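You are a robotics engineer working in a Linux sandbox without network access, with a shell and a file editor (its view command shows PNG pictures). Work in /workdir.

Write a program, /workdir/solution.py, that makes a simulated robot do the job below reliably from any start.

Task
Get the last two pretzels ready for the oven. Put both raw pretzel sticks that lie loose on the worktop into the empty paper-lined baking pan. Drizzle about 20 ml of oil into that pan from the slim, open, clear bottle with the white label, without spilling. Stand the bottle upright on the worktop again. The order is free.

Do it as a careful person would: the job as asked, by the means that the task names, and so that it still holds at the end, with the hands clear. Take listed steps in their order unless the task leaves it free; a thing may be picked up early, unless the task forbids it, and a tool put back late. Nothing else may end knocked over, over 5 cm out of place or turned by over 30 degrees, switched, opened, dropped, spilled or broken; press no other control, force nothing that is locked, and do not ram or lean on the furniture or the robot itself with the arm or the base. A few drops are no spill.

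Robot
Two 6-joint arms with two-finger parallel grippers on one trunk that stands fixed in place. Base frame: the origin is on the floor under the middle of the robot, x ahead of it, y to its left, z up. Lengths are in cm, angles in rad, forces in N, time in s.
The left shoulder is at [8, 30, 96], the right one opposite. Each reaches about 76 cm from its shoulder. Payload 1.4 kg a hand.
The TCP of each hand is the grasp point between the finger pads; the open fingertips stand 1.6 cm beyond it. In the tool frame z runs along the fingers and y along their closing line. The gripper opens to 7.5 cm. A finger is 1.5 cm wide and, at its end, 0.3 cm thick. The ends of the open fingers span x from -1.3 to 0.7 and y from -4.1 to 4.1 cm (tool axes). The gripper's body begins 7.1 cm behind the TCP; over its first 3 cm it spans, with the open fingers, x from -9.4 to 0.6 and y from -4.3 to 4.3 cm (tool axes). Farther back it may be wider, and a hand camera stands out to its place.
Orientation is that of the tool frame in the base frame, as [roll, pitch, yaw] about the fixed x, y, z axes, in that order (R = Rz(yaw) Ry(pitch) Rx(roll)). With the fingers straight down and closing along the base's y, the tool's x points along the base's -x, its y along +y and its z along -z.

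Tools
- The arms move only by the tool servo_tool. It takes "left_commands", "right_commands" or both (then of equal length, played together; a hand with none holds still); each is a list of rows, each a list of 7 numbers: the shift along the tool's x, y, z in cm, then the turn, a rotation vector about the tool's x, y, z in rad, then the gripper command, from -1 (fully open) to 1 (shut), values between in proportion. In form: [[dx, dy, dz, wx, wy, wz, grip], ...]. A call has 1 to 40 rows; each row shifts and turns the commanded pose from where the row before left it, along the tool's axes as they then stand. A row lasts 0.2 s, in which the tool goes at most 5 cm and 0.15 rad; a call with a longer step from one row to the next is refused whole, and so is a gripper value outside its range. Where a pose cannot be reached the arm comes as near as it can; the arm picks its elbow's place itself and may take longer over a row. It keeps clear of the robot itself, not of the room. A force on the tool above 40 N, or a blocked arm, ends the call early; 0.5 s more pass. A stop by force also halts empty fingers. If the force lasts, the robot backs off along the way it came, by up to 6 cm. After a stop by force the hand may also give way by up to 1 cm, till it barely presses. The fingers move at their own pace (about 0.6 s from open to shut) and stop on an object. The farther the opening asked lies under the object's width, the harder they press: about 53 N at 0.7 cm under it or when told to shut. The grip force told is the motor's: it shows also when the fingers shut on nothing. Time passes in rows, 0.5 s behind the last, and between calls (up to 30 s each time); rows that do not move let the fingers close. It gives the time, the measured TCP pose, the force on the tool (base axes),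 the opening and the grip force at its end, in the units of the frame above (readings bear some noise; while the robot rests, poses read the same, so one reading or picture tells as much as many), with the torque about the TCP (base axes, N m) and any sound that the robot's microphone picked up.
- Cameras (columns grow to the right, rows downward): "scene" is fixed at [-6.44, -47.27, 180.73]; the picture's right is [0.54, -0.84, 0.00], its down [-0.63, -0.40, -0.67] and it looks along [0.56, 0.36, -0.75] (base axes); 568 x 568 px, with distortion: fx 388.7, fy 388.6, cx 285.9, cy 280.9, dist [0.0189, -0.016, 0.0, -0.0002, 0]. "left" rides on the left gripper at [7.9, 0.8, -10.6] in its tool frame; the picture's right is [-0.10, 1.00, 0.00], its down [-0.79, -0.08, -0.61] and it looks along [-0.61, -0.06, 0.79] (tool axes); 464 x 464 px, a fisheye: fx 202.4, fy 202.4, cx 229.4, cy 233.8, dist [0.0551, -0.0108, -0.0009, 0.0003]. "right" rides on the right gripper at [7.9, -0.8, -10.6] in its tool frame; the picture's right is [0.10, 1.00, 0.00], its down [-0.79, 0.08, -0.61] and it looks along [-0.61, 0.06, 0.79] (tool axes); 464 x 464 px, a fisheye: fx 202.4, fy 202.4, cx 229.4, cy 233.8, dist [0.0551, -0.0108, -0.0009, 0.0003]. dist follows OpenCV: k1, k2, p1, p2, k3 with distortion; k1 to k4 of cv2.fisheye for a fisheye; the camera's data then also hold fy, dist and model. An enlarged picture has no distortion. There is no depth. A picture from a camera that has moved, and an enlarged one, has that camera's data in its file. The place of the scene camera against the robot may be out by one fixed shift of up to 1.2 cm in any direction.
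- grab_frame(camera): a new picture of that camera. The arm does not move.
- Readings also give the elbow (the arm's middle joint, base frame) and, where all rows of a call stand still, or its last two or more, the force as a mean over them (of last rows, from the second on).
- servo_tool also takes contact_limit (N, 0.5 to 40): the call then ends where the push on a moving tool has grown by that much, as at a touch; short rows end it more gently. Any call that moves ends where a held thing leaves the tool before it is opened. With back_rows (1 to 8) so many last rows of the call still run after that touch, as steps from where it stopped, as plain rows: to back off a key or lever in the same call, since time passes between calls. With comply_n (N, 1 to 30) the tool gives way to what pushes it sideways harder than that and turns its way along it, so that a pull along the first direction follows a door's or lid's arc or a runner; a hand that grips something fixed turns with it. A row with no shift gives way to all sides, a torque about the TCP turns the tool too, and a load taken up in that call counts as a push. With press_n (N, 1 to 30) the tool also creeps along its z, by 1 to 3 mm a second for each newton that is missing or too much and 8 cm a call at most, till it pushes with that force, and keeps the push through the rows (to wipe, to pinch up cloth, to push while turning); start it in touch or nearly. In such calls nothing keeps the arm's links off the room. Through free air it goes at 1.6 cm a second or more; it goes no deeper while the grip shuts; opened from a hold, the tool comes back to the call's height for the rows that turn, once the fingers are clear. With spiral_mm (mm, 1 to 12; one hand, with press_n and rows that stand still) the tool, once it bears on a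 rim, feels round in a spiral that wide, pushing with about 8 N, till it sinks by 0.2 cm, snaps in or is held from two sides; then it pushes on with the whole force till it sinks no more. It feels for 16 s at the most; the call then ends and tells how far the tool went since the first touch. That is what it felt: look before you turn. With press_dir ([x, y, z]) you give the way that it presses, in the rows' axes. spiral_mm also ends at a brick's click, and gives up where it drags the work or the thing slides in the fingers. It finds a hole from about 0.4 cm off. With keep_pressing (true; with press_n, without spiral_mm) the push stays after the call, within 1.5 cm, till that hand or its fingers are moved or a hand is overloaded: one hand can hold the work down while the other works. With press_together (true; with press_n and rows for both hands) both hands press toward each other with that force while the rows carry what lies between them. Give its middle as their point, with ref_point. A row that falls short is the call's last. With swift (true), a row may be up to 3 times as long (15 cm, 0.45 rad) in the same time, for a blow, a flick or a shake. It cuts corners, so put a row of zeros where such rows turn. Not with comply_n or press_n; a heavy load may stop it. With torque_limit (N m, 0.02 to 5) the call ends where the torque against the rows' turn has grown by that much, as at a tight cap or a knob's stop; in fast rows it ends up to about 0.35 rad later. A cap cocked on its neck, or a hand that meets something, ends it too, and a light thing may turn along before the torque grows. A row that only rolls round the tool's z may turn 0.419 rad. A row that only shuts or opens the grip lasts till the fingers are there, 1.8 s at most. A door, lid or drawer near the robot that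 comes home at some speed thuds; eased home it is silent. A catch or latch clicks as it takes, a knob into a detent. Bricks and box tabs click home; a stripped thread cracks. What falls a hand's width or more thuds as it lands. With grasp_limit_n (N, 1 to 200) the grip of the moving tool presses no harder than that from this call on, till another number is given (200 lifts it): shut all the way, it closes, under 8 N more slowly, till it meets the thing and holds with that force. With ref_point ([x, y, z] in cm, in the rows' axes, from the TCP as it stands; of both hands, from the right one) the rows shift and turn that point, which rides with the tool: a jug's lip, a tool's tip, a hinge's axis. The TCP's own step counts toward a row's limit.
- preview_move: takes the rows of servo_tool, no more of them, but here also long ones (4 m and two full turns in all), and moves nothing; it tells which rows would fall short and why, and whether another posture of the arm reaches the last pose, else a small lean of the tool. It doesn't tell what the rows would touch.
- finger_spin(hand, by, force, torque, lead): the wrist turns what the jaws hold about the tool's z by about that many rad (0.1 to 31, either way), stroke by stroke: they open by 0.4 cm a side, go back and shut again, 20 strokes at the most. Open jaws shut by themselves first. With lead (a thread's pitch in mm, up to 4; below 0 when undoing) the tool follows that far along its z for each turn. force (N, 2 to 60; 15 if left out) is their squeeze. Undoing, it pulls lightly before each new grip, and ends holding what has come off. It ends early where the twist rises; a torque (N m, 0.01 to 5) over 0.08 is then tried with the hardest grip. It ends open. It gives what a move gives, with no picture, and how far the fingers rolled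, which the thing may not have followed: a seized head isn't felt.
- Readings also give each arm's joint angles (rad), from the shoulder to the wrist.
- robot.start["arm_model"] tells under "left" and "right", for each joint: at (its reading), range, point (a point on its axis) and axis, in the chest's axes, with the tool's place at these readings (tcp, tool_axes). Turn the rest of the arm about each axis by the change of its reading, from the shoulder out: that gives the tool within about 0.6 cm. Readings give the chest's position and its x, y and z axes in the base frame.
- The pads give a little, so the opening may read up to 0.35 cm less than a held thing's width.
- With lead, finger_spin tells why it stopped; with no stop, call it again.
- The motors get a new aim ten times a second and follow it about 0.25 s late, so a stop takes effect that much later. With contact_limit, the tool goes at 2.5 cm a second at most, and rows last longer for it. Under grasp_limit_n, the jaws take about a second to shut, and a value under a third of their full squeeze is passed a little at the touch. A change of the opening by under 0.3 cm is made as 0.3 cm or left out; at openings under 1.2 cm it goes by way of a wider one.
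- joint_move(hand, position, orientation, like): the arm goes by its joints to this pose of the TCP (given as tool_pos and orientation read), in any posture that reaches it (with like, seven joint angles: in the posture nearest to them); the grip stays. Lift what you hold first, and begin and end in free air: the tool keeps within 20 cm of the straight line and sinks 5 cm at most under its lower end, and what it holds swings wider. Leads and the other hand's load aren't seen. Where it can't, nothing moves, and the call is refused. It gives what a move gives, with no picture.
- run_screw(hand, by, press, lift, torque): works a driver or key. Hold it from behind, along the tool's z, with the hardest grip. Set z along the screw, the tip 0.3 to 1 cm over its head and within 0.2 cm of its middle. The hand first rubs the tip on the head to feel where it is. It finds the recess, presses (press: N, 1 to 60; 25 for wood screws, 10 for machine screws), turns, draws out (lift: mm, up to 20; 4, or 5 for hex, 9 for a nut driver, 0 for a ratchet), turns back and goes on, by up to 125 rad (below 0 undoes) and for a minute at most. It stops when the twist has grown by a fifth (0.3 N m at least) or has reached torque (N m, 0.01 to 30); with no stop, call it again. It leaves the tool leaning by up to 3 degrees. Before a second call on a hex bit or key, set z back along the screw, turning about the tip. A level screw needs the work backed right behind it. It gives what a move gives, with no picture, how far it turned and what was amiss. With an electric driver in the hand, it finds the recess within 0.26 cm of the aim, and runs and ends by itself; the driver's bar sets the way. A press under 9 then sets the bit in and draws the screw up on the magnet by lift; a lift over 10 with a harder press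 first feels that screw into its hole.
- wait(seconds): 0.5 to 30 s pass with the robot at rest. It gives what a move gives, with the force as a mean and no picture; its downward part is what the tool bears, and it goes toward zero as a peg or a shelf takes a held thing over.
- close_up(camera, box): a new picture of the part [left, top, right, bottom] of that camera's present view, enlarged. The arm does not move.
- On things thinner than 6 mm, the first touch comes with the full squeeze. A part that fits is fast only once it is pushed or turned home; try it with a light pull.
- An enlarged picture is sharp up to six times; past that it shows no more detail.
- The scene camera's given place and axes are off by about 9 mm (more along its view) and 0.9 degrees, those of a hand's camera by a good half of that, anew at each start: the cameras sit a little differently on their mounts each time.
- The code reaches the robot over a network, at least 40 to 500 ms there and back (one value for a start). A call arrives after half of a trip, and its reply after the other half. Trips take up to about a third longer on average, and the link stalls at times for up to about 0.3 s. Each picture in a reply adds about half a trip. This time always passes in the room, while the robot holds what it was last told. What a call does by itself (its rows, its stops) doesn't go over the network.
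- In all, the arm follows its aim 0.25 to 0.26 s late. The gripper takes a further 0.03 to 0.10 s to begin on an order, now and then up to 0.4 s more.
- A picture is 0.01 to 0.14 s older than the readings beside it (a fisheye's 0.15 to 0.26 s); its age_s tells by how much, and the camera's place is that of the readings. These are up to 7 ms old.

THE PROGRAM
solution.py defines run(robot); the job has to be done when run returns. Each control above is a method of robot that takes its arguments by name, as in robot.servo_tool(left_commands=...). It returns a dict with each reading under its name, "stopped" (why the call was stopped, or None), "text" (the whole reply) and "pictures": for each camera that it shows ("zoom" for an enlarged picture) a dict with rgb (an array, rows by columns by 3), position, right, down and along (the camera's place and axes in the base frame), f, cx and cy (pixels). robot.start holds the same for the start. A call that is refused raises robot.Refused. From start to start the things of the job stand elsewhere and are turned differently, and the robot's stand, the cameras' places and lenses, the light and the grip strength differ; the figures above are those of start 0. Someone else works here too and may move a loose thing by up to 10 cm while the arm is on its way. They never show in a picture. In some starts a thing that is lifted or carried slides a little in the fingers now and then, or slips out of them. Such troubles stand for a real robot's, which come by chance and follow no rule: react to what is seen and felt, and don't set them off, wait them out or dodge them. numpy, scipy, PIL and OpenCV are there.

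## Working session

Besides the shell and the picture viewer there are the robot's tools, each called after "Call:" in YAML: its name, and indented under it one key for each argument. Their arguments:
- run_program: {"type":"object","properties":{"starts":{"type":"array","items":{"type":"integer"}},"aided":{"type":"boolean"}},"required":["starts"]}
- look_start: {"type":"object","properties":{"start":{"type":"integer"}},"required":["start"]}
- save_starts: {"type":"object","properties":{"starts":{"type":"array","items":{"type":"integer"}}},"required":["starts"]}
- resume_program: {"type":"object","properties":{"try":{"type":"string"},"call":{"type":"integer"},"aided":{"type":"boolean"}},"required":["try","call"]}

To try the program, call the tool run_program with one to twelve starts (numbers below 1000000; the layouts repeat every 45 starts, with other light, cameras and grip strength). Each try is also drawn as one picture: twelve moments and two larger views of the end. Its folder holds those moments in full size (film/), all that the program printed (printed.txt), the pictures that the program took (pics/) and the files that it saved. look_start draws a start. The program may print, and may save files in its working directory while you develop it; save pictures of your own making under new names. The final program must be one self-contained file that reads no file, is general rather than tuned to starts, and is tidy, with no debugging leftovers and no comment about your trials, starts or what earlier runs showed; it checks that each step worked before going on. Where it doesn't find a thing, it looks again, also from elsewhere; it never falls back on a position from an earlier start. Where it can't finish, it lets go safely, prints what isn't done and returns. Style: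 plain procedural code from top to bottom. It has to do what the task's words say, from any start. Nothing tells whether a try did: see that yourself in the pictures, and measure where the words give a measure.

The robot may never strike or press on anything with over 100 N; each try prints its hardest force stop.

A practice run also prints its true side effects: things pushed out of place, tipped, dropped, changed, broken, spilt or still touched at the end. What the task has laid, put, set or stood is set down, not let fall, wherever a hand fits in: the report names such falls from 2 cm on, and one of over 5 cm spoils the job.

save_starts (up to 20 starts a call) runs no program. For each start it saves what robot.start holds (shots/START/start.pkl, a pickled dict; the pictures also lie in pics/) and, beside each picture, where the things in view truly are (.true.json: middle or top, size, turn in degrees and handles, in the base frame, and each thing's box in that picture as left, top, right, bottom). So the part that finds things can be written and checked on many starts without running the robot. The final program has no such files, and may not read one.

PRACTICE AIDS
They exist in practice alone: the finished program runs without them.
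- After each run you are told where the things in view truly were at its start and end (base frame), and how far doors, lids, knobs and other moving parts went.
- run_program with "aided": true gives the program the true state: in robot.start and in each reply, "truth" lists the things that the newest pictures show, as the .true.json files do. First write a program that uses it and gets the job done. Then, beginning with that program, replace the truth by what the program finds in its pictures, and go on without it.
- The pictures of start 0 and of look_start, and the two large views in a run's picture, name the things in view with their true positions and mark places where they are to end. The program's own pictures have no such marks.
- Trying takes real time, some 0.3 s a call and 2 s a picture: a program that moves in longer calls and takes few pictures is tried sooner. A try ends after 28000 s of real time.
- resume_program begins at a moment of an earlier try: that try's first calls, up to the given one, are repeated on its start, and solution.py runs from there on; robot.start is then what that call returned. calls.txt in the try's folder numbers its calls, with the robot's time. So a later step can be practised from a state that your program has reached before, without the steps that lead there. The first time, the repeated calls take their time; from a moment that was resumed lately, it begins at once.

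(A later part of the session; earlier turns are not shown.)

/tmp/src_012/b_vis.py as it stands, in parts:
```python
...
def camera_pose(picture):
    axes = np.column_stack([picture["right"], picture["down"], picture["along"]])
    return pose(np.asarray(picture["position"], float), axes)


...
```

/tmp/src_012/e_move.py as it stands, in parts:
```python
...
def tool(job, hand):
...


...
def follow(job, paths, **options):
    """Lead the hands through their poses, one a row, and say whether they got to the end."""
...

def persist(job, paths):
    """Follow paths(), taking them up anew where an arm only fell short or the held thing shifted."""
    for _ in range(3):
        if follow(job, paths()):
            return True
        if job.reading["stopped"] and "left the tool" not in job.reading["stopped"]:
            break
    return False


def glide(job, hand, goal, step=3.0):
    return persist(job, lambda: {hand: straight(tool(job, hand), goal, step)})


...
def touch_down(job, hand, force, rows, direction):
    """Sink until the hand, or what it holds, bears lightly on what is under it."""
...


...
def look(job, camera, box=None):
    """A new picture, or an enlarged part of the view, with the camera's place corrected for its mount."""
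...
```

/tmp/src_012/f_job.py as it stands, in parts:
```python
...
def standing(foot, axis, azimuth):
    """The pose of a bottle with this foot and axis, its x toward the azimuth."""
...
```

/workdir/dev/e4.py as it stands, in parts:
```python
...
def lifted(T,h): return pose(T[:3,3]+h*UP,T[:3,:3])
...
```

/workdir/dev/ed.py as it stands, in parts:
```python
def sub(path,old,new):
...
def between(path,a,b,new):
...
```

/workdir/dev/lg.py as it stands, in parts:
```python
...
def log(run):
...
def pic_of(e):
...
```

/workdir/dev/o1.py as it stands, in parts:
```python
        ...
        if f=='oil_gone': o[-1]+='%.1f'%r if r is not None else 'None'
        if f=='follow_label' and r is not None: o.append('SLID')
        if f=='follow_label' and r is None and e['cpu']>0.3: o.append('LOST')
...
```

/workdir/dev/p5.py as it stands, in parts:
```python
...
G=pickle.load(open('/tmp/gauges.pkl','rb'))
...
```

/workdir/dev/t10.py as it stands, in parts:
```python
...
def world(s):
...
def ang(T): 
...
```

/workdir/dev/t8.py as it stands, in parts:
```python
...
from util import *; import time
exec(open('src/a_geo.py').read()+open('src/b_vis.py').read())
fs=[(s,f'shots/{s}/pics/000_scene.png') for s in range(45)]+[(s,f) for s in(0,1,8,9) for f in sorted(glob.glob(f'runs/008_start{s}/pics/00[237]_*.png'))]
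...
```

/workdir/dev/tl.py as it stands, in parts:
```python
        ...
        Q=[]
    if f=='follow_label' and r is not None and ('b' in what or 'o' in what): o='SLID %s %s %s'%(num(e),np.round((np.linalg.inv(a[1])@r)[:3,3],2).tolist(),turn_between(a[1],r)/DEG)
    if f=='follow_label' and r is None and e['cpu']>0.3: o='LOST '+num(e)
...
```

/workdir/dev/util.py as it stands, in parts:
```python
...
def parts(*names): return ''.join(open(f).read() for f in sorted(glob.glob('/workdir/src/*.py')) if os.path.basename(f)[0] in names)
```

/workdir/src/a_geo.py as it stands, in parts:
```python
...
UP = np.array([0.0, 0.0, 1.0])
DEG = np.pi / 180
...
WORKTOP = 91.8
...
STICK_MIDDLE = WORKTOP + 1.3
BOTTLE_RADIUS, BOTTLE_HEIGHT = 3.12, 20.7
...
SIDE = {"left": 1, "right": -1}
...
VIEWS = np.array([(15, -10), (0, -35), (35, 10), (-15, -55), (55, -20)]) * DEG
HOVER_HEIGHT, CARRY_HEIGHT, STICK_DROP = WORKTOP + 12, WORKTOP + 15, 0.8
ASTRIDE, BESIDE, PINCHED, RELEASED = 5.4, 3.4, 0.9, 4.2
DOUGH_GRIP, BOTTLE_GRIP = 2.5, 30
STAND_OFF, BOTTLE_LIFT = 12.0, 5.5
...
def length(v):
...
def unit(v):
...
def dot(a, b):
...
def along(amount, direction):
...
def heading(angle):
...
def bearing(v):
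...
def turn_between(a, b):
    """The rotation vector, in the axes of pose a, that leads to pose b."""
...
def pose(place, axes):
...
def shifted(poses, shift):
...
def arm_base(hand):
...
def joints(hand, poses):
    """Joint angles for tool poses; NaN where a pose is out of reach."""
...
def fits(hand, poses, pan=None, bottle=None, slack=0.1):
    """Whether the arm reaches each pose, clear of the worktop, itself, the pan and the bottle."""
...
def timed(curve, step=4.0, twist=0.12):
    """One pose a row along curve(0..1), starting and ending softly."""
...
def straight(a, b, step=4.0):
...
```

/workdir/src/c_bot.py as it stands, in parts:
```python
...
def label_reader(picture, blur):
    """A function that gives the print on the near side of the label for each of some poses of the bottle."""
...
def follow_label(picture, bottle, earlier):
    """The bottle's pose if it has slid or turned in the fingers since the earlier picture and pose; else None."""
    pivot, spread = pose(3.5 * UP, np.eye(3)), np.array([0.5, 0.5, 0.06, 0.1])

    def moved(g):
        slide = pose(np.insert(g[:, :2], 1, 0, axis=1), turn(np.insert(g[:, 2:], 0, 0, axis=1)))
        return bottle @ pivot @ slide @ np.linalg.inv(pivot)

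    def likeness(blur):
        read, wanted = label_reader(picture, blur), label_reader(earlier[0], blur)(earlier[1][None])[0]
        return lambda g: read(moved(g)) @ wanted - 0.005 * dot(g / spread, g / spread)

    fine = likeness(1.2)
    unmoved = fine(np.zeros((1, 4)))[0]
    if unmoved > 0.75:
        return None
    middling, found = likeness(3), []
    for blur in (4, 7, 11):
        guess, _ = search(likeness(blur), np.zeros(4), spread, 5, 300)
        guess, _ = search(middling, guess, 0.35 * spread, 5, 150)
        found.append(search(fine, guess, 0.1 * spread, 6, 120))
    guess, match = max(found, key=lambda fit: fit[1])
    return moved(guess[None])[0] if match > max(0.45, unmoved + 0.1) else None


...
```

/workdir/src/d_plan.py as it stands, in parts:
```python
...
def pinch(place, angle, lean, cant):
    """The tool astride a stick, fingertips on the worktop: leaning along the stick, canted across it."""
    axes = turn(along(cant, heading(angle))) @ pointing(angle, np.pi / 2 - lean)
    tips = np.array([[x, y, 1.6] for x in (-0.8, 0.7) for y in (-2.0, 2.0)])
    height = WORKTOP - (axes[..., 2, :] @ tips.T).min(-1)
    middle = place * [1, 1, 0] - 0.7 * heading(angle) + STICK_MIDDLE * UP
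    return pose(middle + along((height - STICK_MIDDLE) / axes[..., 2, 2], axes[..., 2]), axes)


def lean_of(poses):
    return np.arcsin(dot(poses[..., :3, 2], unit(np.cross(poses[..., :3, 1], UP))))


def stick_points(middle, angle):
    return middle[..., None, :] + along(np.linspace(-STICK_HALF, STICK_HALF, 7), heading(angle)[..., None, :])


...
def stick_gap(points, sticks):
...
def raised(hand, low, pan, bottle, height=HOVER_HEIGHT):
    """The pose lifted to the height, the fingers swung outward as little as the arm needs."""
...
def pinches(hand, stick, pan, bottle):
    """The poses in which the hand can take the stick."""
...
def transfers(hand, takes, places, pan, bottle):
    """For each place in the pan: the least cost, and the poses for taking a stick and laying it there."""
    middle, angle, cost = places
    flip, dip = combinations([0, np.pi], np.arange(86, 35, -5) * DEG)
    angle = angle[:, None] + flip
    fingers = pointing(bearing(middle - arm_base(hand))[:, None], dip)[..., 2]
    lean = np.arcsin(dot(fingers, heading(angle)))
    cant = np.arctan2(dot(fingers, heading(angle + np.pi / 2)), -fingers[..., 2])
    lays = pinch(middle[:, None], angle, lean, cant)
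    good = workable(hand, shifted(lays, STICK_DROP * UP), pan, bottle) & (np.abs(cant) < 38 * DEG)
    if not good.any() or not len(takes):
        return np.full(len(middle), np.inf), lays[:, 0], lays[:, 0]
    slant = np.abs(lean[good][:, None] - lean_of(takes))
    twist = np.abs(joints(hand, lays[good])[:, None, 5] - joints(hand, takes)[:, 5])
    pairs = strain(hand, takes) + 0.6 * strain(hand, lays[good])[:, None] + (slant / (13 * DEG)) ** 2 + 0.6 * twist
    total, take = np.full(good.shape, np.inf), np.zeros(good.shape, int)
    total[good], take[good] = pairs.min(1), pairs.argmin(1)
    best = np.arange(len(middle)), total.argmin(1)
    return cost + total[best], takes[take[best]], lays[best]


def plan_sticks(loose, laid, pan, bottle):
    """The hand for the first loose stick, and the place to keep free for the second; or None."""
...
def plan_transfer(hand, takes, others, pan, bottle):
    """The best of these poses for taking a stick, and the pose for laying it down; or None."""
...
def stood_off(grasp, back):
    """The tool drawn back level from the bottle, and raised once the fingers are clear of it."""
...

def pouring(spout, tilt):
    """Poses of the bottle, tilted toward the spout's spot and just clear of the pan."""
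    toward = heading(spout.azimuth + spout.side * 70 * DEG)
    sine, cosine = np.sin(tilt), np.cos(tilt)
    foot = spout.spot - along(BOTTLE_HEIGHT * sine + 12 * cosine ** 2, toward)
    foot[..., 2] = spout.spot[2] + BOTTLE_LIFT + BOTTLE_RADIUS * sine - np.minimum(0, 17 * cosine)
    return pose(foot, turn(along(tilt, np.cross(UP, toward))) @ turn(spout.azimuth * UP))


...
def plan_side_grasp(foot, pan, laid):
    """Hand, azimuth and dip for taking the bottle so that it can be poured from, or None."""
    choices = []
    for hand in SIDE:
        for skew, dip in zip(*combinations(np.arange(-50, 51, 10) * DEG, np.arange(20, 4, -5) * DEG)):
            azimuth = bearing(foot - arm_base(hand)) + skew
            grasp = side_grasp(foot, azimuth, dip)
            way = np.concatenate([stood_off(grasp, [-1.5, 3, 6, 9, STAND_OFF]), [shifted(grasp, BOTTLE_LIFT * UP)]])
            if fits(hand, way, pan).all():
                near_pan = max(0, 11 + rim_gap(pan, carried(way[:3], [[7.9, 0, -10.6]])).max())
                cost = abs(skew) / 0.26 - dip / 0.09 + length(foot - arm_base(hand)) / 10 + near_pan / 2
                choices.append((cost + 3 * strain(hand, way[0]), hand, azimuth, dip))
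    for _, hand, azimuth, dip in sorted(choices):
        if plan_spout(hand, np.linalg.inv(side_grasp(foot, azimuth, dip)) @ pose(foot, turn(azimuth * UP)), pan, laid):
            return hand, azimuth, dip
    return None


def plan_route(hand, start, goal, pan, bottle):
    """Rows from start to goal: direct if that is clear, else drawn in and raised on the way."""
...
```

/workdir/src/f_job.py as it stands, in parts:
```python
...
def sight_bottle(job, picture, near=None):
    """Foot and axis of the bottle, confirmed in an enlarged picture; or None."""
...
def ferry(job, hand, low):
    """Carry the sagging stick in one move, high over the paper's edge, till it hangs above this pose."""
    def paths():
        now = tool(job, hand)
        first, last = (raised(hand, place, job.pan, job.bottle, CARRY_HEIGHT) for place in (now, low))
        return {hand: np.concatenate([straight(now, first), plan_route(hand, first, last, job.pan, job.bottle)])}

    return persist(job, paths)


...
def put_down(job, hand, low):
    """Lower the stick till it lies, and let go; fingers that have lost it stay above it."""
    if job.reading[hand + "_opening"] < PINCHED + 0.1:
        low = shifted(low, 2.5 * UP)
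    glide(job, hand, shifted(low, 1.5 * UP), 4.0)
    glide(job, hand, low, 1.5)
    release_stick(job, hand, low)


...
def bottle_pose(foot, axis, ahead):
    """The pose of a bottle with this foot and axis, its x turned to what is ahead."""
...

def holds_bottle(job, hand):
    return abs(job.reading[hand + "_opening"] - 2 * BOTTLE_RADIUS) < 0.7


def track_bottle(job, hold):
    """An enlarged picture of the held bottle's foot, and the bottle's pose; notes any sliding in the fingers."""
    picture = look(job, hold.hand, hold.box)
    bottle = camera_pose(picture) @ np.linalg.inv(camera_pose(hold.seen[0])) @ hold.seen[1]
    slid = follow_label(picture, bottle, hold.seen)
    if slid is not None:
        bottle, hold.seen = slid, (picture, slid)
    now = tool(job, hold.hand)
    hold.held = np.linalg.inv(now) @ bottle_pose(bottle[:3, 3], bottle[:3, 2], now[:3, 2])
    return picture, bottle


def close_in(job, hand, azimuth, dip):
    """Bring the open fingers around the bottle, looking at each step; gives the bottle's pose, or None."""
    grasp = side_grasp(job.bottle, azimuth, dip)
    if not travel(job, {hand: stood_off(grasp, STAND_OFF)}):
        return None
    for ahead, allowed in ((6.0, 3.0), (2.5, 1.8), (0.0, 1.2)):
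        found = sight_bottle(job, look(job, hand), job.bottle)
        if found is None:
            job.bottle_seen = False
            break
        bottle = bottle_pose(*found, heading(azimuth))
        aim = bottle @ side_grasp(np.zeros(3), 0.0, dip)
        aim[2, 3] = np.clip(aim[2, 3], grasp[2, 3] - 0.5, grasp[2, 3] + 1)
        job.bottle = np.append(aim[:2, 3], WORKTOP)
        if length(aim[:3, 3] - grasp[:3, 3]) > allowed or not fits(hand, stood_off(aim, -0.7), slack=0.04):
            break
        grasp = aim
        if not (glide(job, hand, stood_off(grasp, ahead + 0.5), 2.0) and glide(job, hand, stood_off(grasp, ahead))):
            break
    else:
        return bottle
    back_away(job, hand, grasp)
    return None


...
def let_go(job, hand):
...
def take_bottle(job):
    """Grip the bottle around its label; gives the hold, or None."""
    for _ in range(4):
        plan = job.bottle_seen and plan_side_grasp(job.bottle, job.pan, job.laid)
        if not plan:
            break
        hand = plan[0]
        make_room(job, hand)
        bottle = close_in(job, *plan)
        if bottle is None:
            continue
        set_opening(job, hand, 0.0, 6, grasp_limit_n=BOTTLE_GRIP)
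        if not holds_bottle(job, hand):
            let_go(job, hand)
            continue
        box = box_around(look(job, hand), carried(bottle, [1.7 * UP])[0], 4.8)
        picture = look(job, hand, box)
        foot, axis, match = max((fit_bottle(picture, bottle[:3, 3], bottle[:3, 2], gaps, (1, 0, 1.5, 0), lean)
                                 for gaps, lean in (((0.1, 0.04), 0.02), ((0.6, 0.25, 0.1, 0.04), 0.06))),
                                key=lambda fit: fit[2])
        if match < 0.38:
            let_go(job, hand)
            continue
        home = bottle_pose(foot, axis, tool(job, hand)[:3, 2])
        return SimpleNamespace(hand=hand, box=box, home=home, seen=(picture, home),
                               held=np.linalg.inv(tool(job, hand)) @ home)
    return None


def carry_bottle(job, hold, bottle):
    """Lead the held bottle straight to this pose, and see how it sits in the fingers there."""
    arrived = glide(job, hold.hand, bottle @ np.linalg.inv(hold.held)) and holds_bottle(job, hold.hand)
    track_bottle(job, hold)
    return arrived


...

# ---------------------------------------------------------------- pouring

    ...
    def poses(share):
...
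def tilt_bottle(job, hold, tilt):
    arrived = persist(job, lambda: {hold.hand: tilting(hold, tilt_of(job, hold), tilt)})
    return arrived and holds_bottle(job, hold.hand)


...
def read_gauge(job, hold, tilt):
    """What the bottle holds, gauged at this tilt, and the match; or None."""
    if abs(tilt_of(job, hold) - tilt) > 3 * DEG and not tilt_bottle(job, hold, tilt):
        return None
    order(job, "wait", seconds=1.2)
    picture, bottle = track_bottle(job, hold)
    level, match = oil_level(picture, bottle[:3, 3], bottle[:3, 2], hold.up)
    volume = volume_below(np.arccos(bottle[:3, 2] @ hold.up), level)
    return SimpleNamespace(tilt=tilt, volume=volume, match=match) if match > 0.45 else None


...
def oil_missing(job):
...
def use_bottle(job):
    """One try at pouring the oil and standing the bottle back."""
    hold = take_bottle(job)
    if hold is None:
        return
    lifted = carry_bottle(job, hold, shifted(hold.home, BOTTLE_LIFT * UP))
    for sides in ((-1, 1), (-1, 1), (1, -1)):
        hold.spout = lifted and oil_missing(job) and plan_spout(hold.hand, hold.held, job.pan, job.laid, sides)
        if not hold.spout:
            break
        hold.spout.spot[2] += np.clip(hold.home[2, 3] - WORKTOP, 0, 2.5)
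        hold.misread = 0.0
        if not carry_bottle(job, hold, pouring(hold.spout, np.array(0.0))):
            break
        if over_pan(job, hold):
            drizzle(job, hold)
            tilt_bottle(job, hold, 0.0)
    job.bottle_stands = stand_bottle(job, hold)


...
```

View /tmp/m.png

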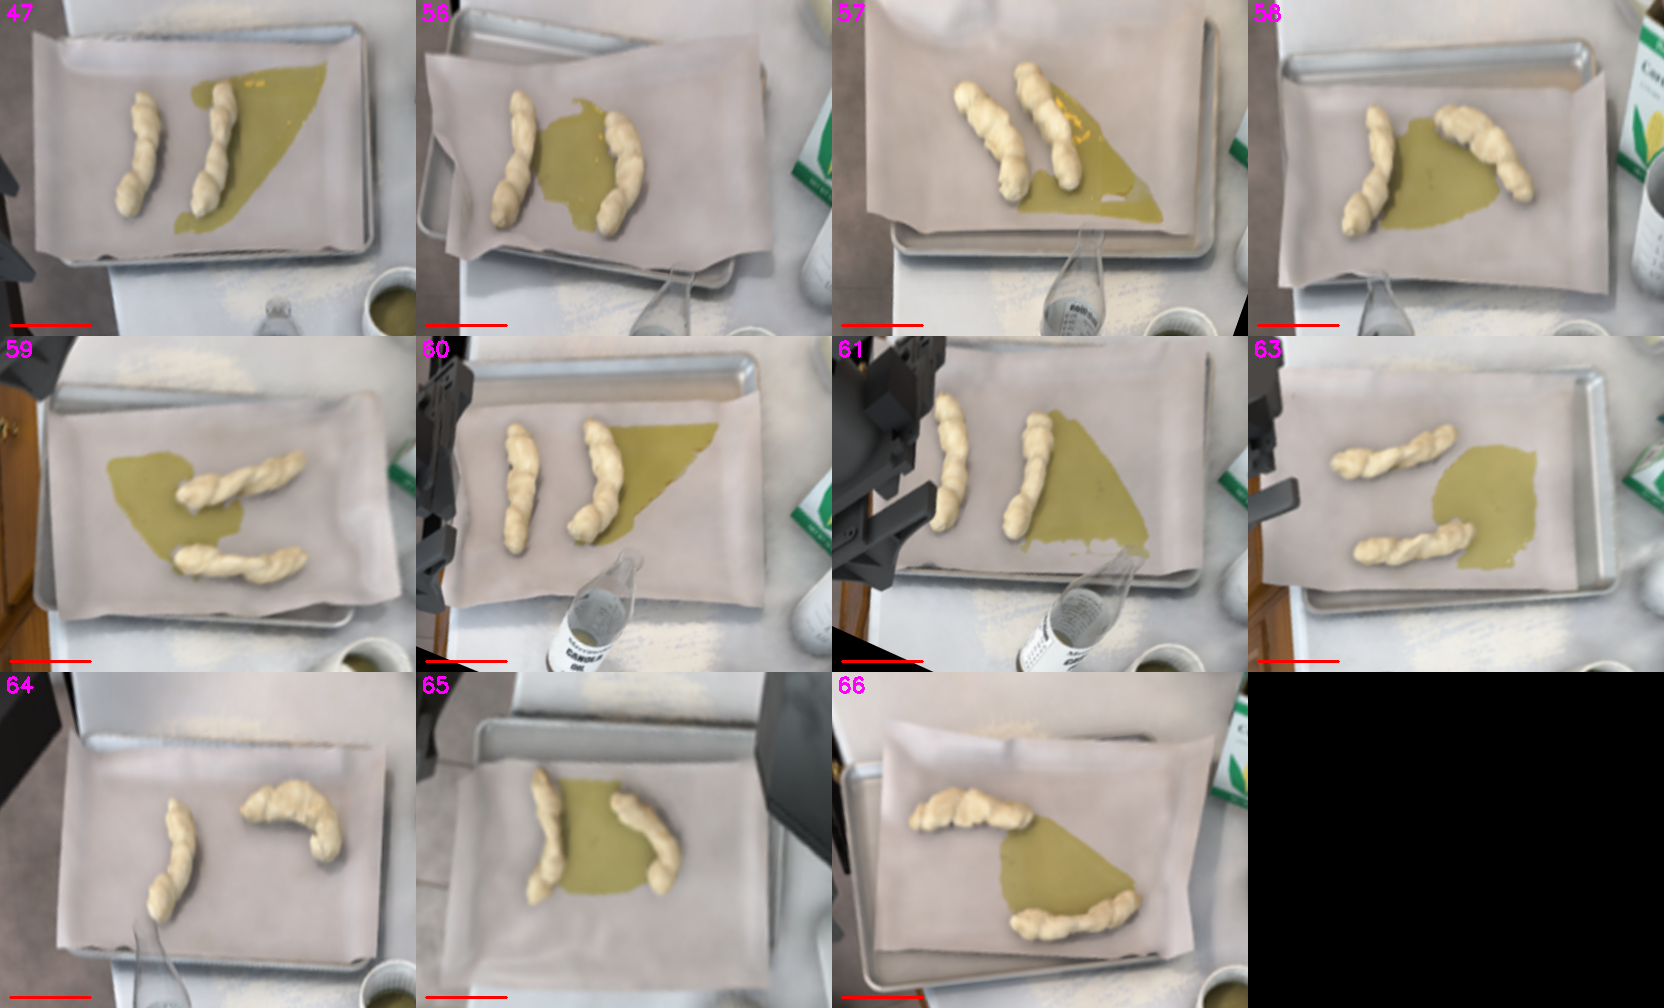

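```bash
cd /workdir/dev && cat > e6.py <<'EOF'
from ed import *
sub('a_geo.py','WORKTOP + 12, WORKTOP + 15, 0.8','WORKTOP + 12, WORKTOP + 15.5, 0.8')
sub('a_geo.py','ASTRIDE, BESIDE,','PINCH_AHEAD, LONG_END = 0.8, 8.4\nASTRIDE, BESIDE,')
sub('d_plan.py','middle = place * [1, 1, 0] - 0.7 * heading(angle) + STICK_MIDDLE * UP','middle = place * [1, 1, 0] + PINCH_AHEAD * heading(angle) + STICK_MIDDLE * UP')
between('d_plan.py','def lean_of','def stick_points','''def ahead_of(poses):
    return unit(np.cross(poses[..., :3, 1], UP))


def lean_of(poses):
    return np.arcsin(dot(poses[..., :3, 2], ahead_of(poses)))


def laying(low, share=0.0):
    """The tool's arc down to this pose, about the stick's longer end, which lands first and must not shove the paper."""
    flat = 9 * DEG
    slope = flat + 63 * DEG * (1 - share)
    arc = along(np.cos(slope) - np.cos(flat), ahead_of(low)) + along(np.sin(slope) - np.sin(flat), UP)
    return shifted(low, LONG_END * arc)


''')
sub('d_plan.py','''& (np.abs(cant) < 38 * DEG)
''','''& (np.abs(cant) < 38 * DEG)
    good &= fits(hand, laying(lays), pan, bottle, 0.07)
''')
sub('f_job.py','''    """Carry the sagging stick in one move, high over the paper's edge, till it hangs above this pose."""''','''    """Carry the sagging stick in one move, high over the paper's edge, till it is ready to be laid at this pose."""''')
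sub('f_job.py','for place in (now, low))','for place in (now, laying(low)))')
sub('f_job.py','''    glide(job, hand, shifted(low, 1.5 * UP), 4.0)
    glide(job, hand, low, 1.5)
''','''    glide(job, hand, laying(low))
    if not follow(job, {hand: timed(lambda share: laying(low, share), 2.0)}):
        glide(job, hand, low, 1.5)
''')
# bottle lift
sub('d_plan.py','def pouring(spout','''def lifted(hand, grasp, height):
    """The tool lifted, and drawn back as far as it takes to keep the elbow bent."""
    options = shifted(grasp, height * (UP - along(np.linspace(0, 0.7, 8), heading(bearing(grasp[:3, 2])))))
    return options[np.append(joints(hand, options)[:-1, 2] > 0.85, True).argmax()]


def pouring(spout''')
sub('d_plan.py','stood_off(grasp, [-1.5, 3, 6, 9, STAND_OFF]), [shifted(grasp, BOTTLE_LIFT * UP)]])','stood_off(grasp, [-0.5, 3, 6, 9, STAND_OFF]), [lifted(hand, grasp, BOTTLE_LIFT)]])')
sub('f_job.py','fits(hand, stood_off(aim, -0.7), slack=0.04)','fits(hand, aim, slack=0.06)')
between('f_job.py','def carry_bottle','# ---------------------------------------------------------------- pouring','''def carry_bottle(job, hold, bottle, height=0.0):
    """Lead the held bottle straight to this pose, or so high above it, and see how it sits in the fingers there."""
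    if not glide(job, hold.hand, lifted(hold.hand, bottle @ np.linalg.inv(hold.held), height)) or lost_bottle(job):
        return False
    track_bottle(job, hold)
    return True


def stand_bottle(job, hold):
    """Set the bottle down where it stood and let go; says whether it is seen standing."""
    for height in (BOTTLE_LIFT, 2.5, 0.8):
        if not lost_bottle(job):
            carry_bottle(job, hold, hold.home, height)
    if not lost_bottle(job):
        touch_down(job, hold.hand, 3, 10, -UP)
    let_go(job, hold.hand)
    return sight_bottle(job, look(job, hold.hand), hold.home[:3, 3]) is not None


''')
between('f_job.py','def holds_bottle','def track_bottle','')
sub('f_job.py','if not holds_bottle(job, hand):','if lost_bottle(job):')
sub('f_job.py','return arrived and holds_bottle(job, hold.hand)','return arrived and not lost_bottle(job)')
sub('f_job.py','''    lifted = carry_bottle(job, hold, shifted(hold.home, BOTTLE_LIFT * UP))''','''    is_up = carry_bottle(job, hold, hold.home, BOTTLE_LIFT)''')
sub('f_job.py','hold.spout = lifted and oil_missing(job)','hold.spout = is_up and oil_missing(job)')
between('e_move.py','def persist','def glide','''def lost_bottle(job):
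    """Whether a hand that is to hold the bottle has shut on something else, or on nothing."""
    return any(job.opening[hand] == 0 and abs(job.reading[hand + "_opening"] - 2 * BOTTLE_RADIUS) > 0.7 for hand in SIDE)


def persist(job, paths):
    """Follow paths(), taking them up anew where an arm only fell short or the held thing shifted."""
    for _ in range(3):
        if follow(job, paths()):
            return True
        if lost_bottle(job) or job.reading["stopped"] and "left the tool" not in job.reading["stopped"]:
            break
    return False


''')
EOF
python3 e6.py; cd ..; grep -n "holds_bottle\|lifted" src/*.py; cat dev/k7.py | head -40
```

```text
src/d_plan.py:49:    """The tool lifted within the plane midway between its fingers."""
src/d_plan.py:55:    """The pose lifted to the height, the fingers swung outward as little as the arm needs."""
src/d_plan.py:145:def lifted(hand, grasp, height):
src/d_plan.py:146:    """The tool lifted, and drawn back as far as it takes to keep the elbow bent."""
src/d_plan.py:184:            way = np.concatenate([stood_off(grasp, [-0.5, 3, 6, 9, STAND_OFF]), [lifted(hand, grasp, BOTTLE_LIFT)]])
src/f_job.py:356:    if not glide(job, hold.hand, lifted(hold.hand, bottle @ np.linalg.inv(hold.held), height)) or lost_bottle(job):
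from lg import *
rows=[]
for run in sorted(d.split('/')[-2] for d in glob.glob('/workdir/runs/%s/log.pkl'%sys.argv[1])):
    L=log(run); B=[t for t in L[0]['r']['truth'] if t['name']=='baking pan'][0]; pan=None; o=''; S={}; fp=[]; tp=[]
    for e in L:
        if e['f'] in('watch_pan','settle_pan'): pan=e['a'][0].pan
        if e['f'] in('find_sticks','find_dough') and (e['by'][-1] in('loose_sticks',) or e['by'][-2:]==['move_stick','spot_stick']):
            p=pic_of(e); D=find_dough(p); T=tr(e,'pretzel stick')
            n=sum(rim_gap(pan,np.array(t['centre']))>0 for t in T)
            ins=[d for d in D if (rim_gap(pan,d.points)>0).mean()>0.75]
            o+=' %s%d:%s'%('L' if e['by'][-1]=='spot_stick' else p['camera'][0],n,'+'.join('%.0f'%d.area for d in ins))
            for d in D:
                if d.odd<12 and within_reach(d.middle) and not (rim_gap(pan,d.points)>0).mean()>0.75:
                    (tp if any(length(d.middle-t['centre'])<7 for t in T) else fp).append('%.1f%s'%(d.odd,p['camera'][0]))
    print(run[9:],o,'\n   true',*tp,'\n   false',*fp)
```

```bash
cd /workdir/dev && cat > o2.py <<'EOF'
from lg import *
for run in sorted(d.split('/')[-2] for d in glob.glob('/workdir/runs/%s/log.pkl'%sys.argv[1])):
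    L=log(run); o=[]; looks={}
    for e in L:
        if e['f']=='look': looks[(tuple(np.round(e['r']['along'],6)),tuple(np.round(e['r']['position'],4)),e['r']['cx'])]=e
        if e['f']=='follow_label':
            key=lambda p:(tuple(np.round(p['along'],6)),tuple(np.round(p['position'],4)),p['cx'])
            p=pic_of(looks[key(e['a'][0])]); q=pic_of(looks[key(e['a'][2][0])])
            w=label_reader(q,1.2)(np.array(e['a'][2][1])[None])[0]; rd=label_reader(p,1.2)
            u=rd(e['a'][1][None])[0]@w
            o.append('%.2f'%u+('>%.2f'%(rd(e['r'][None])[0]@w) if e['r'] is not None else ''))
    print(run[9:],' '.join(x for x in o if x<'0.85'),'(%d)'%len(o))
EOF
python3 o2.py '01[25]_start*'
```

```text
45  (11)
47 -0.02>0.91 -0.04>0.98 -0.09>0.95 (14)
48 -0.21>0.97 (11)
50  (9)
51  (11)
52  (12)
55 -0.14>0.99 -0.09>0.99 0.07>0.90 0.34>0.91 (29)
56  (0)
57  (0)
58  (0)
59  (12)
64 0.25>0.94 -0.05>0.95 0.22>0.93 0.26>0.95 (17)
47 0.20>0.96 -0.08>0.96 (17)
56 0.04>0.98 (14)
57  (17)
58  (17)
59  (16)
60  (17)
61 0.20>0.92 0.01>0.98 (18)
63 0.83 0.79 (14)
64 -0.03 0.02 (2)
65  (16)
66 0.25>0.94 0.28>0.97 (18)
```

```bash
cd /workdir/dev && cat > e7.py <<'EOF'
from ed import *
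sub('c_bot.py','''"""The bottle's pose if it has slid or turned in the fingers since the earlier picture and pose; else None."""''','''"""The bottle's pose, put right if it has slid in the fingers since the earlier picture and pose; None if lost."""''')
sub('c_bot.py','''    unmoved = fine(np.zeros((1, 4)))[0]
    if unmoved > 0.75:
        return None
''','''    if fine(np.zeros((1, 4)))[0] > 0.75:
        return bottle
''')
sub('c_bot.py','if match > max(0.45, unmoved + 0.1) else None','if match > 0.55 else None')
between('f_job.py','def track_bottle','def close_in','''def track_bottle(job, hold):
    """An enlarged picture of the held bottle's foot, and the bottle's pose or None; notes sliding in the fingers."""
    picture = look(job, hold.hand, hold.box)
    expected = camera_pose(picture) @ np.linalg.inv(camera_pose(hold.seen[0])) @ hold.seen[1]
    bottle, now = follow_label(picture, expected, hold.seen), tool(job, hold.hand)
    if bottle is not None:
        hold.held = np.linalg.inv(now) @ bottle_pose(bottle[:3, 3], bottle[:3, 2], now[:3, 2])
        if bottle is not expected:
            hold.seen = picture, bottle
    return picture, bottle


''')
sub('f_job.py','''    if not glide(job, hold.hand, lifted(hold.hand, bottle @ np.linalg.inv(hold.held), height)) or lost_bottle(job):
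        return False
    track_bottle(job, hold)
    return True
''','''    arrived = glide(job, hold.hand, lifted(hold.hand, bottle @ np.linalg.inv(hold.held), height))
    return arrived and not lost_bottle(job) and track_bottle(job, hold)[1] is not None
''')
sub('f_job.py','''    picture, bottle = track_bottle(job, hold)
    level''','''    picture, bottle = track_bottle(job, hold)
    if bottle is None:
        return None
    level''')
EOF
python3 e7.py
sed -i "s/if f=='follow_label' and r is not None and (/if f=='follow_label' and r is not None and e['cpu']>0.15 and (/" tl.py
sed -i "s/if f=='follow_label' and r is not None: o.append/if f=='follow_label' and r is not None and np.abs(r-a[1]).max()>1e-6: o.append/" o1.py
printf '\ndef drizzle(job, hold): job.poured = 20\n' > nopour.py; cd ..; ./mk.sh dev/nopour.py; ls dev/*.py | wc -l; grep -l plan_sticks dev/*.py; cat dev/k8.py | head -40
```

```text
1575 solution.py
84
dev/h10.py
dev/k8.py
dev/t10.py
dev/tl.py
dev/wrap.py
import sys; sys.path.insert(0,'/workdir/dev')
from t10 import *
exec(parts('e','f'))
for s in range(int(sys.argv[1]),45,2):
    P,b,st=world(s); laid=[]; out=''
    for n,k in enumerate(st):
        h,kept=plan_sticks(st[n:],laid,P,b); G,D=plan_transfer(h,pinches(h,k,P,b),laid+kept,P,b)
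        pts=stick_points(D[:3,3],ang(D)); gap=stick_gap(pts,laid).min()
        laid.append(SimpleNamespace(points=pts))
        A,B=raised(h,G,P,b,CARRY_HEIGHT),raised(h,D,P,b,CARRY_HEIGHT); ro=plan_route(h,A,B,P,b); way=np.concatenate([straight(G,A),ro,straight(B,shifted(D,.8*UP))])
        out+=' | %s sw%.0f,%.0f n%d z%.0f-%.0f g%.0f%s'%(h[0],length(turn_between(A,G))/DEG,length(turn_between(B,D))/DEG,len(ro),ro[:,2,3].min()-WORKTOP,ro[:,2,3].max()-WORKTOP,gap,'' if fits(h,way,P,b,.02).all() else ' BAD%d'%(~fits(h,way,P,b,.02)).sum())
    D=sorted(d.odd for d in find_dough(load(f'/workdir/shots/{s}/pics/000_scene.png')) if is_loose_stick(P,d))
    print(s,out,np.round(D[:3],1))
```

```bash
cd /workdir/dev && export OMP_NUM_THREADS=1; cat > k13.py <<'EOF'
import sys; sys.path.insert(0,'/workdir/dev')
from t10 import *
exec(parts('e','f'))
for s in range(int(sys.argv[1]),45,2):
    P,b,st=world(s); laid=[]; out=''; bad=False
    for n,k in enumerate(st):
        pl=plan_sticks(st[n:],laid,P,b)
        if pl is None: out+=' | NONE'; bad=True; continue
        h,kept=pl; G,D=plan_transfer(h,pinches(h,k,P,b),laid+kept,P,b)
        pts=stick_points(D[:3,3],ang(D)); gap=stick_gap(pts,laid).min()
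        laid.append(SimpleNamespace(points=pts))
        A,B=raised(h,G,P,b,CARRY_HEIGHT),raised(h,laying(D),P,b,CARRY_HEIGHT); ro=plan_route(h,A,B,P,b); D=shifted(D,.8*UP)
        way=np.concatenate([straight(G,A),ro,straight(B,laying(D)),timed(lambda s:laying(D,s),2.)]); ok=fits(h,way,P,b,.02)
        out+=' | %s l%.0f>%.0f c%.0f>%.0f e%.2f sw%.0f,%.0f g%.0f%s'%(h[0],lean_of(G)/DEG,lean_of(D)/DEG,np.arcsin(G[2,1])/DEG,np.arcsin(D[2,1])/DEG,joints(h,G)[2],length(turn_between(A,G))/DEG,length(turn_between(B,D))/DEG,gap,'' if ok.all() else ' BAD%d'%(~ok).sum())
        bad|=(not ok.all()) or abs(G[2,1])>.3 or joints(h,G)[2]<.7 or gap<6
    g=plan_side_grasp(b,P,laid)
    if bad or not g or length(b-arm_base(g[0]))>68: print(s,out,g and '%s d%.0f'%(g[0],length(b-arm_base(g[0]))))
EOF
(python3 k13.py 0 > /tmp/a.txt 2>&1 & python3 k13.py 1 > /tmp/b.txt 2>&1; wait); cat /tmp/a.txt /tmp/b.txt | sort -n
```

```text
0  | r l36>34 c-12>-5 e0.84 sw12,0 g30 | r l36>34 c-27>2 e0.86 sw12,0 g9 right d58
5  | r l36>34 c-12>-0 e0.84 sw12,0 g30 | r l36>34 c-27>-3 e0.86 sw12,0 g9 right d52
6  | r l36>39 c-27>-2 e0.82 sw12,0 g30 | l l42>40 c12>-20 e0.81 sw12,0 g9 right d39
7  | r l42>39 c-9>-4 e0.84 sw12,0 g30 | r l48>39 c-21>3 e0.86 sw12,0 g9 right d52
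10  | r l36>38 c-18>-8 e0.83 sw12,0 g30 | l l36>34 c3>21 e0.88 sw15,0 g8 right d52
14  | r l42>39 c-9>1 e0.84 sw12,0 g30 | r l36>34 c-27>-2 e0.86 sw12,0 g8 right d60
18  | r l36>34 c-12>-0 e0.84 sw12,0 g30 | r l36>34 c-27>-3 e0.86 sw12,0 g9 right d44
19  | l l6>6 c0>7 e1.84 sw12,12 g30 | l l12>11 c0>16 e1.40 sw15,6 g9 right d73
27  | r l36>34 c-12>-0 e0.84 sw12,0 g30 | r l36>34 c-27>-3 e0.86 sw12,0 g9 right d62
29  | r l36>39 c-27>-2 e0.82 sw12,0 g30 | l l42>40 c12>-20 e0.81 sw12,0 g9 right d44
30  | r l42>39 c-9>-2 e0.84 sw12,0 g30 | r l36>34 c-27>-3 e0.86 sw12,0 g11 right d46
42  | r l0>1 c9>4 e0.98 sw15,15 g30 | r l36>34 c-18>-2 e0.86 sw12,3 g9 right d54
```

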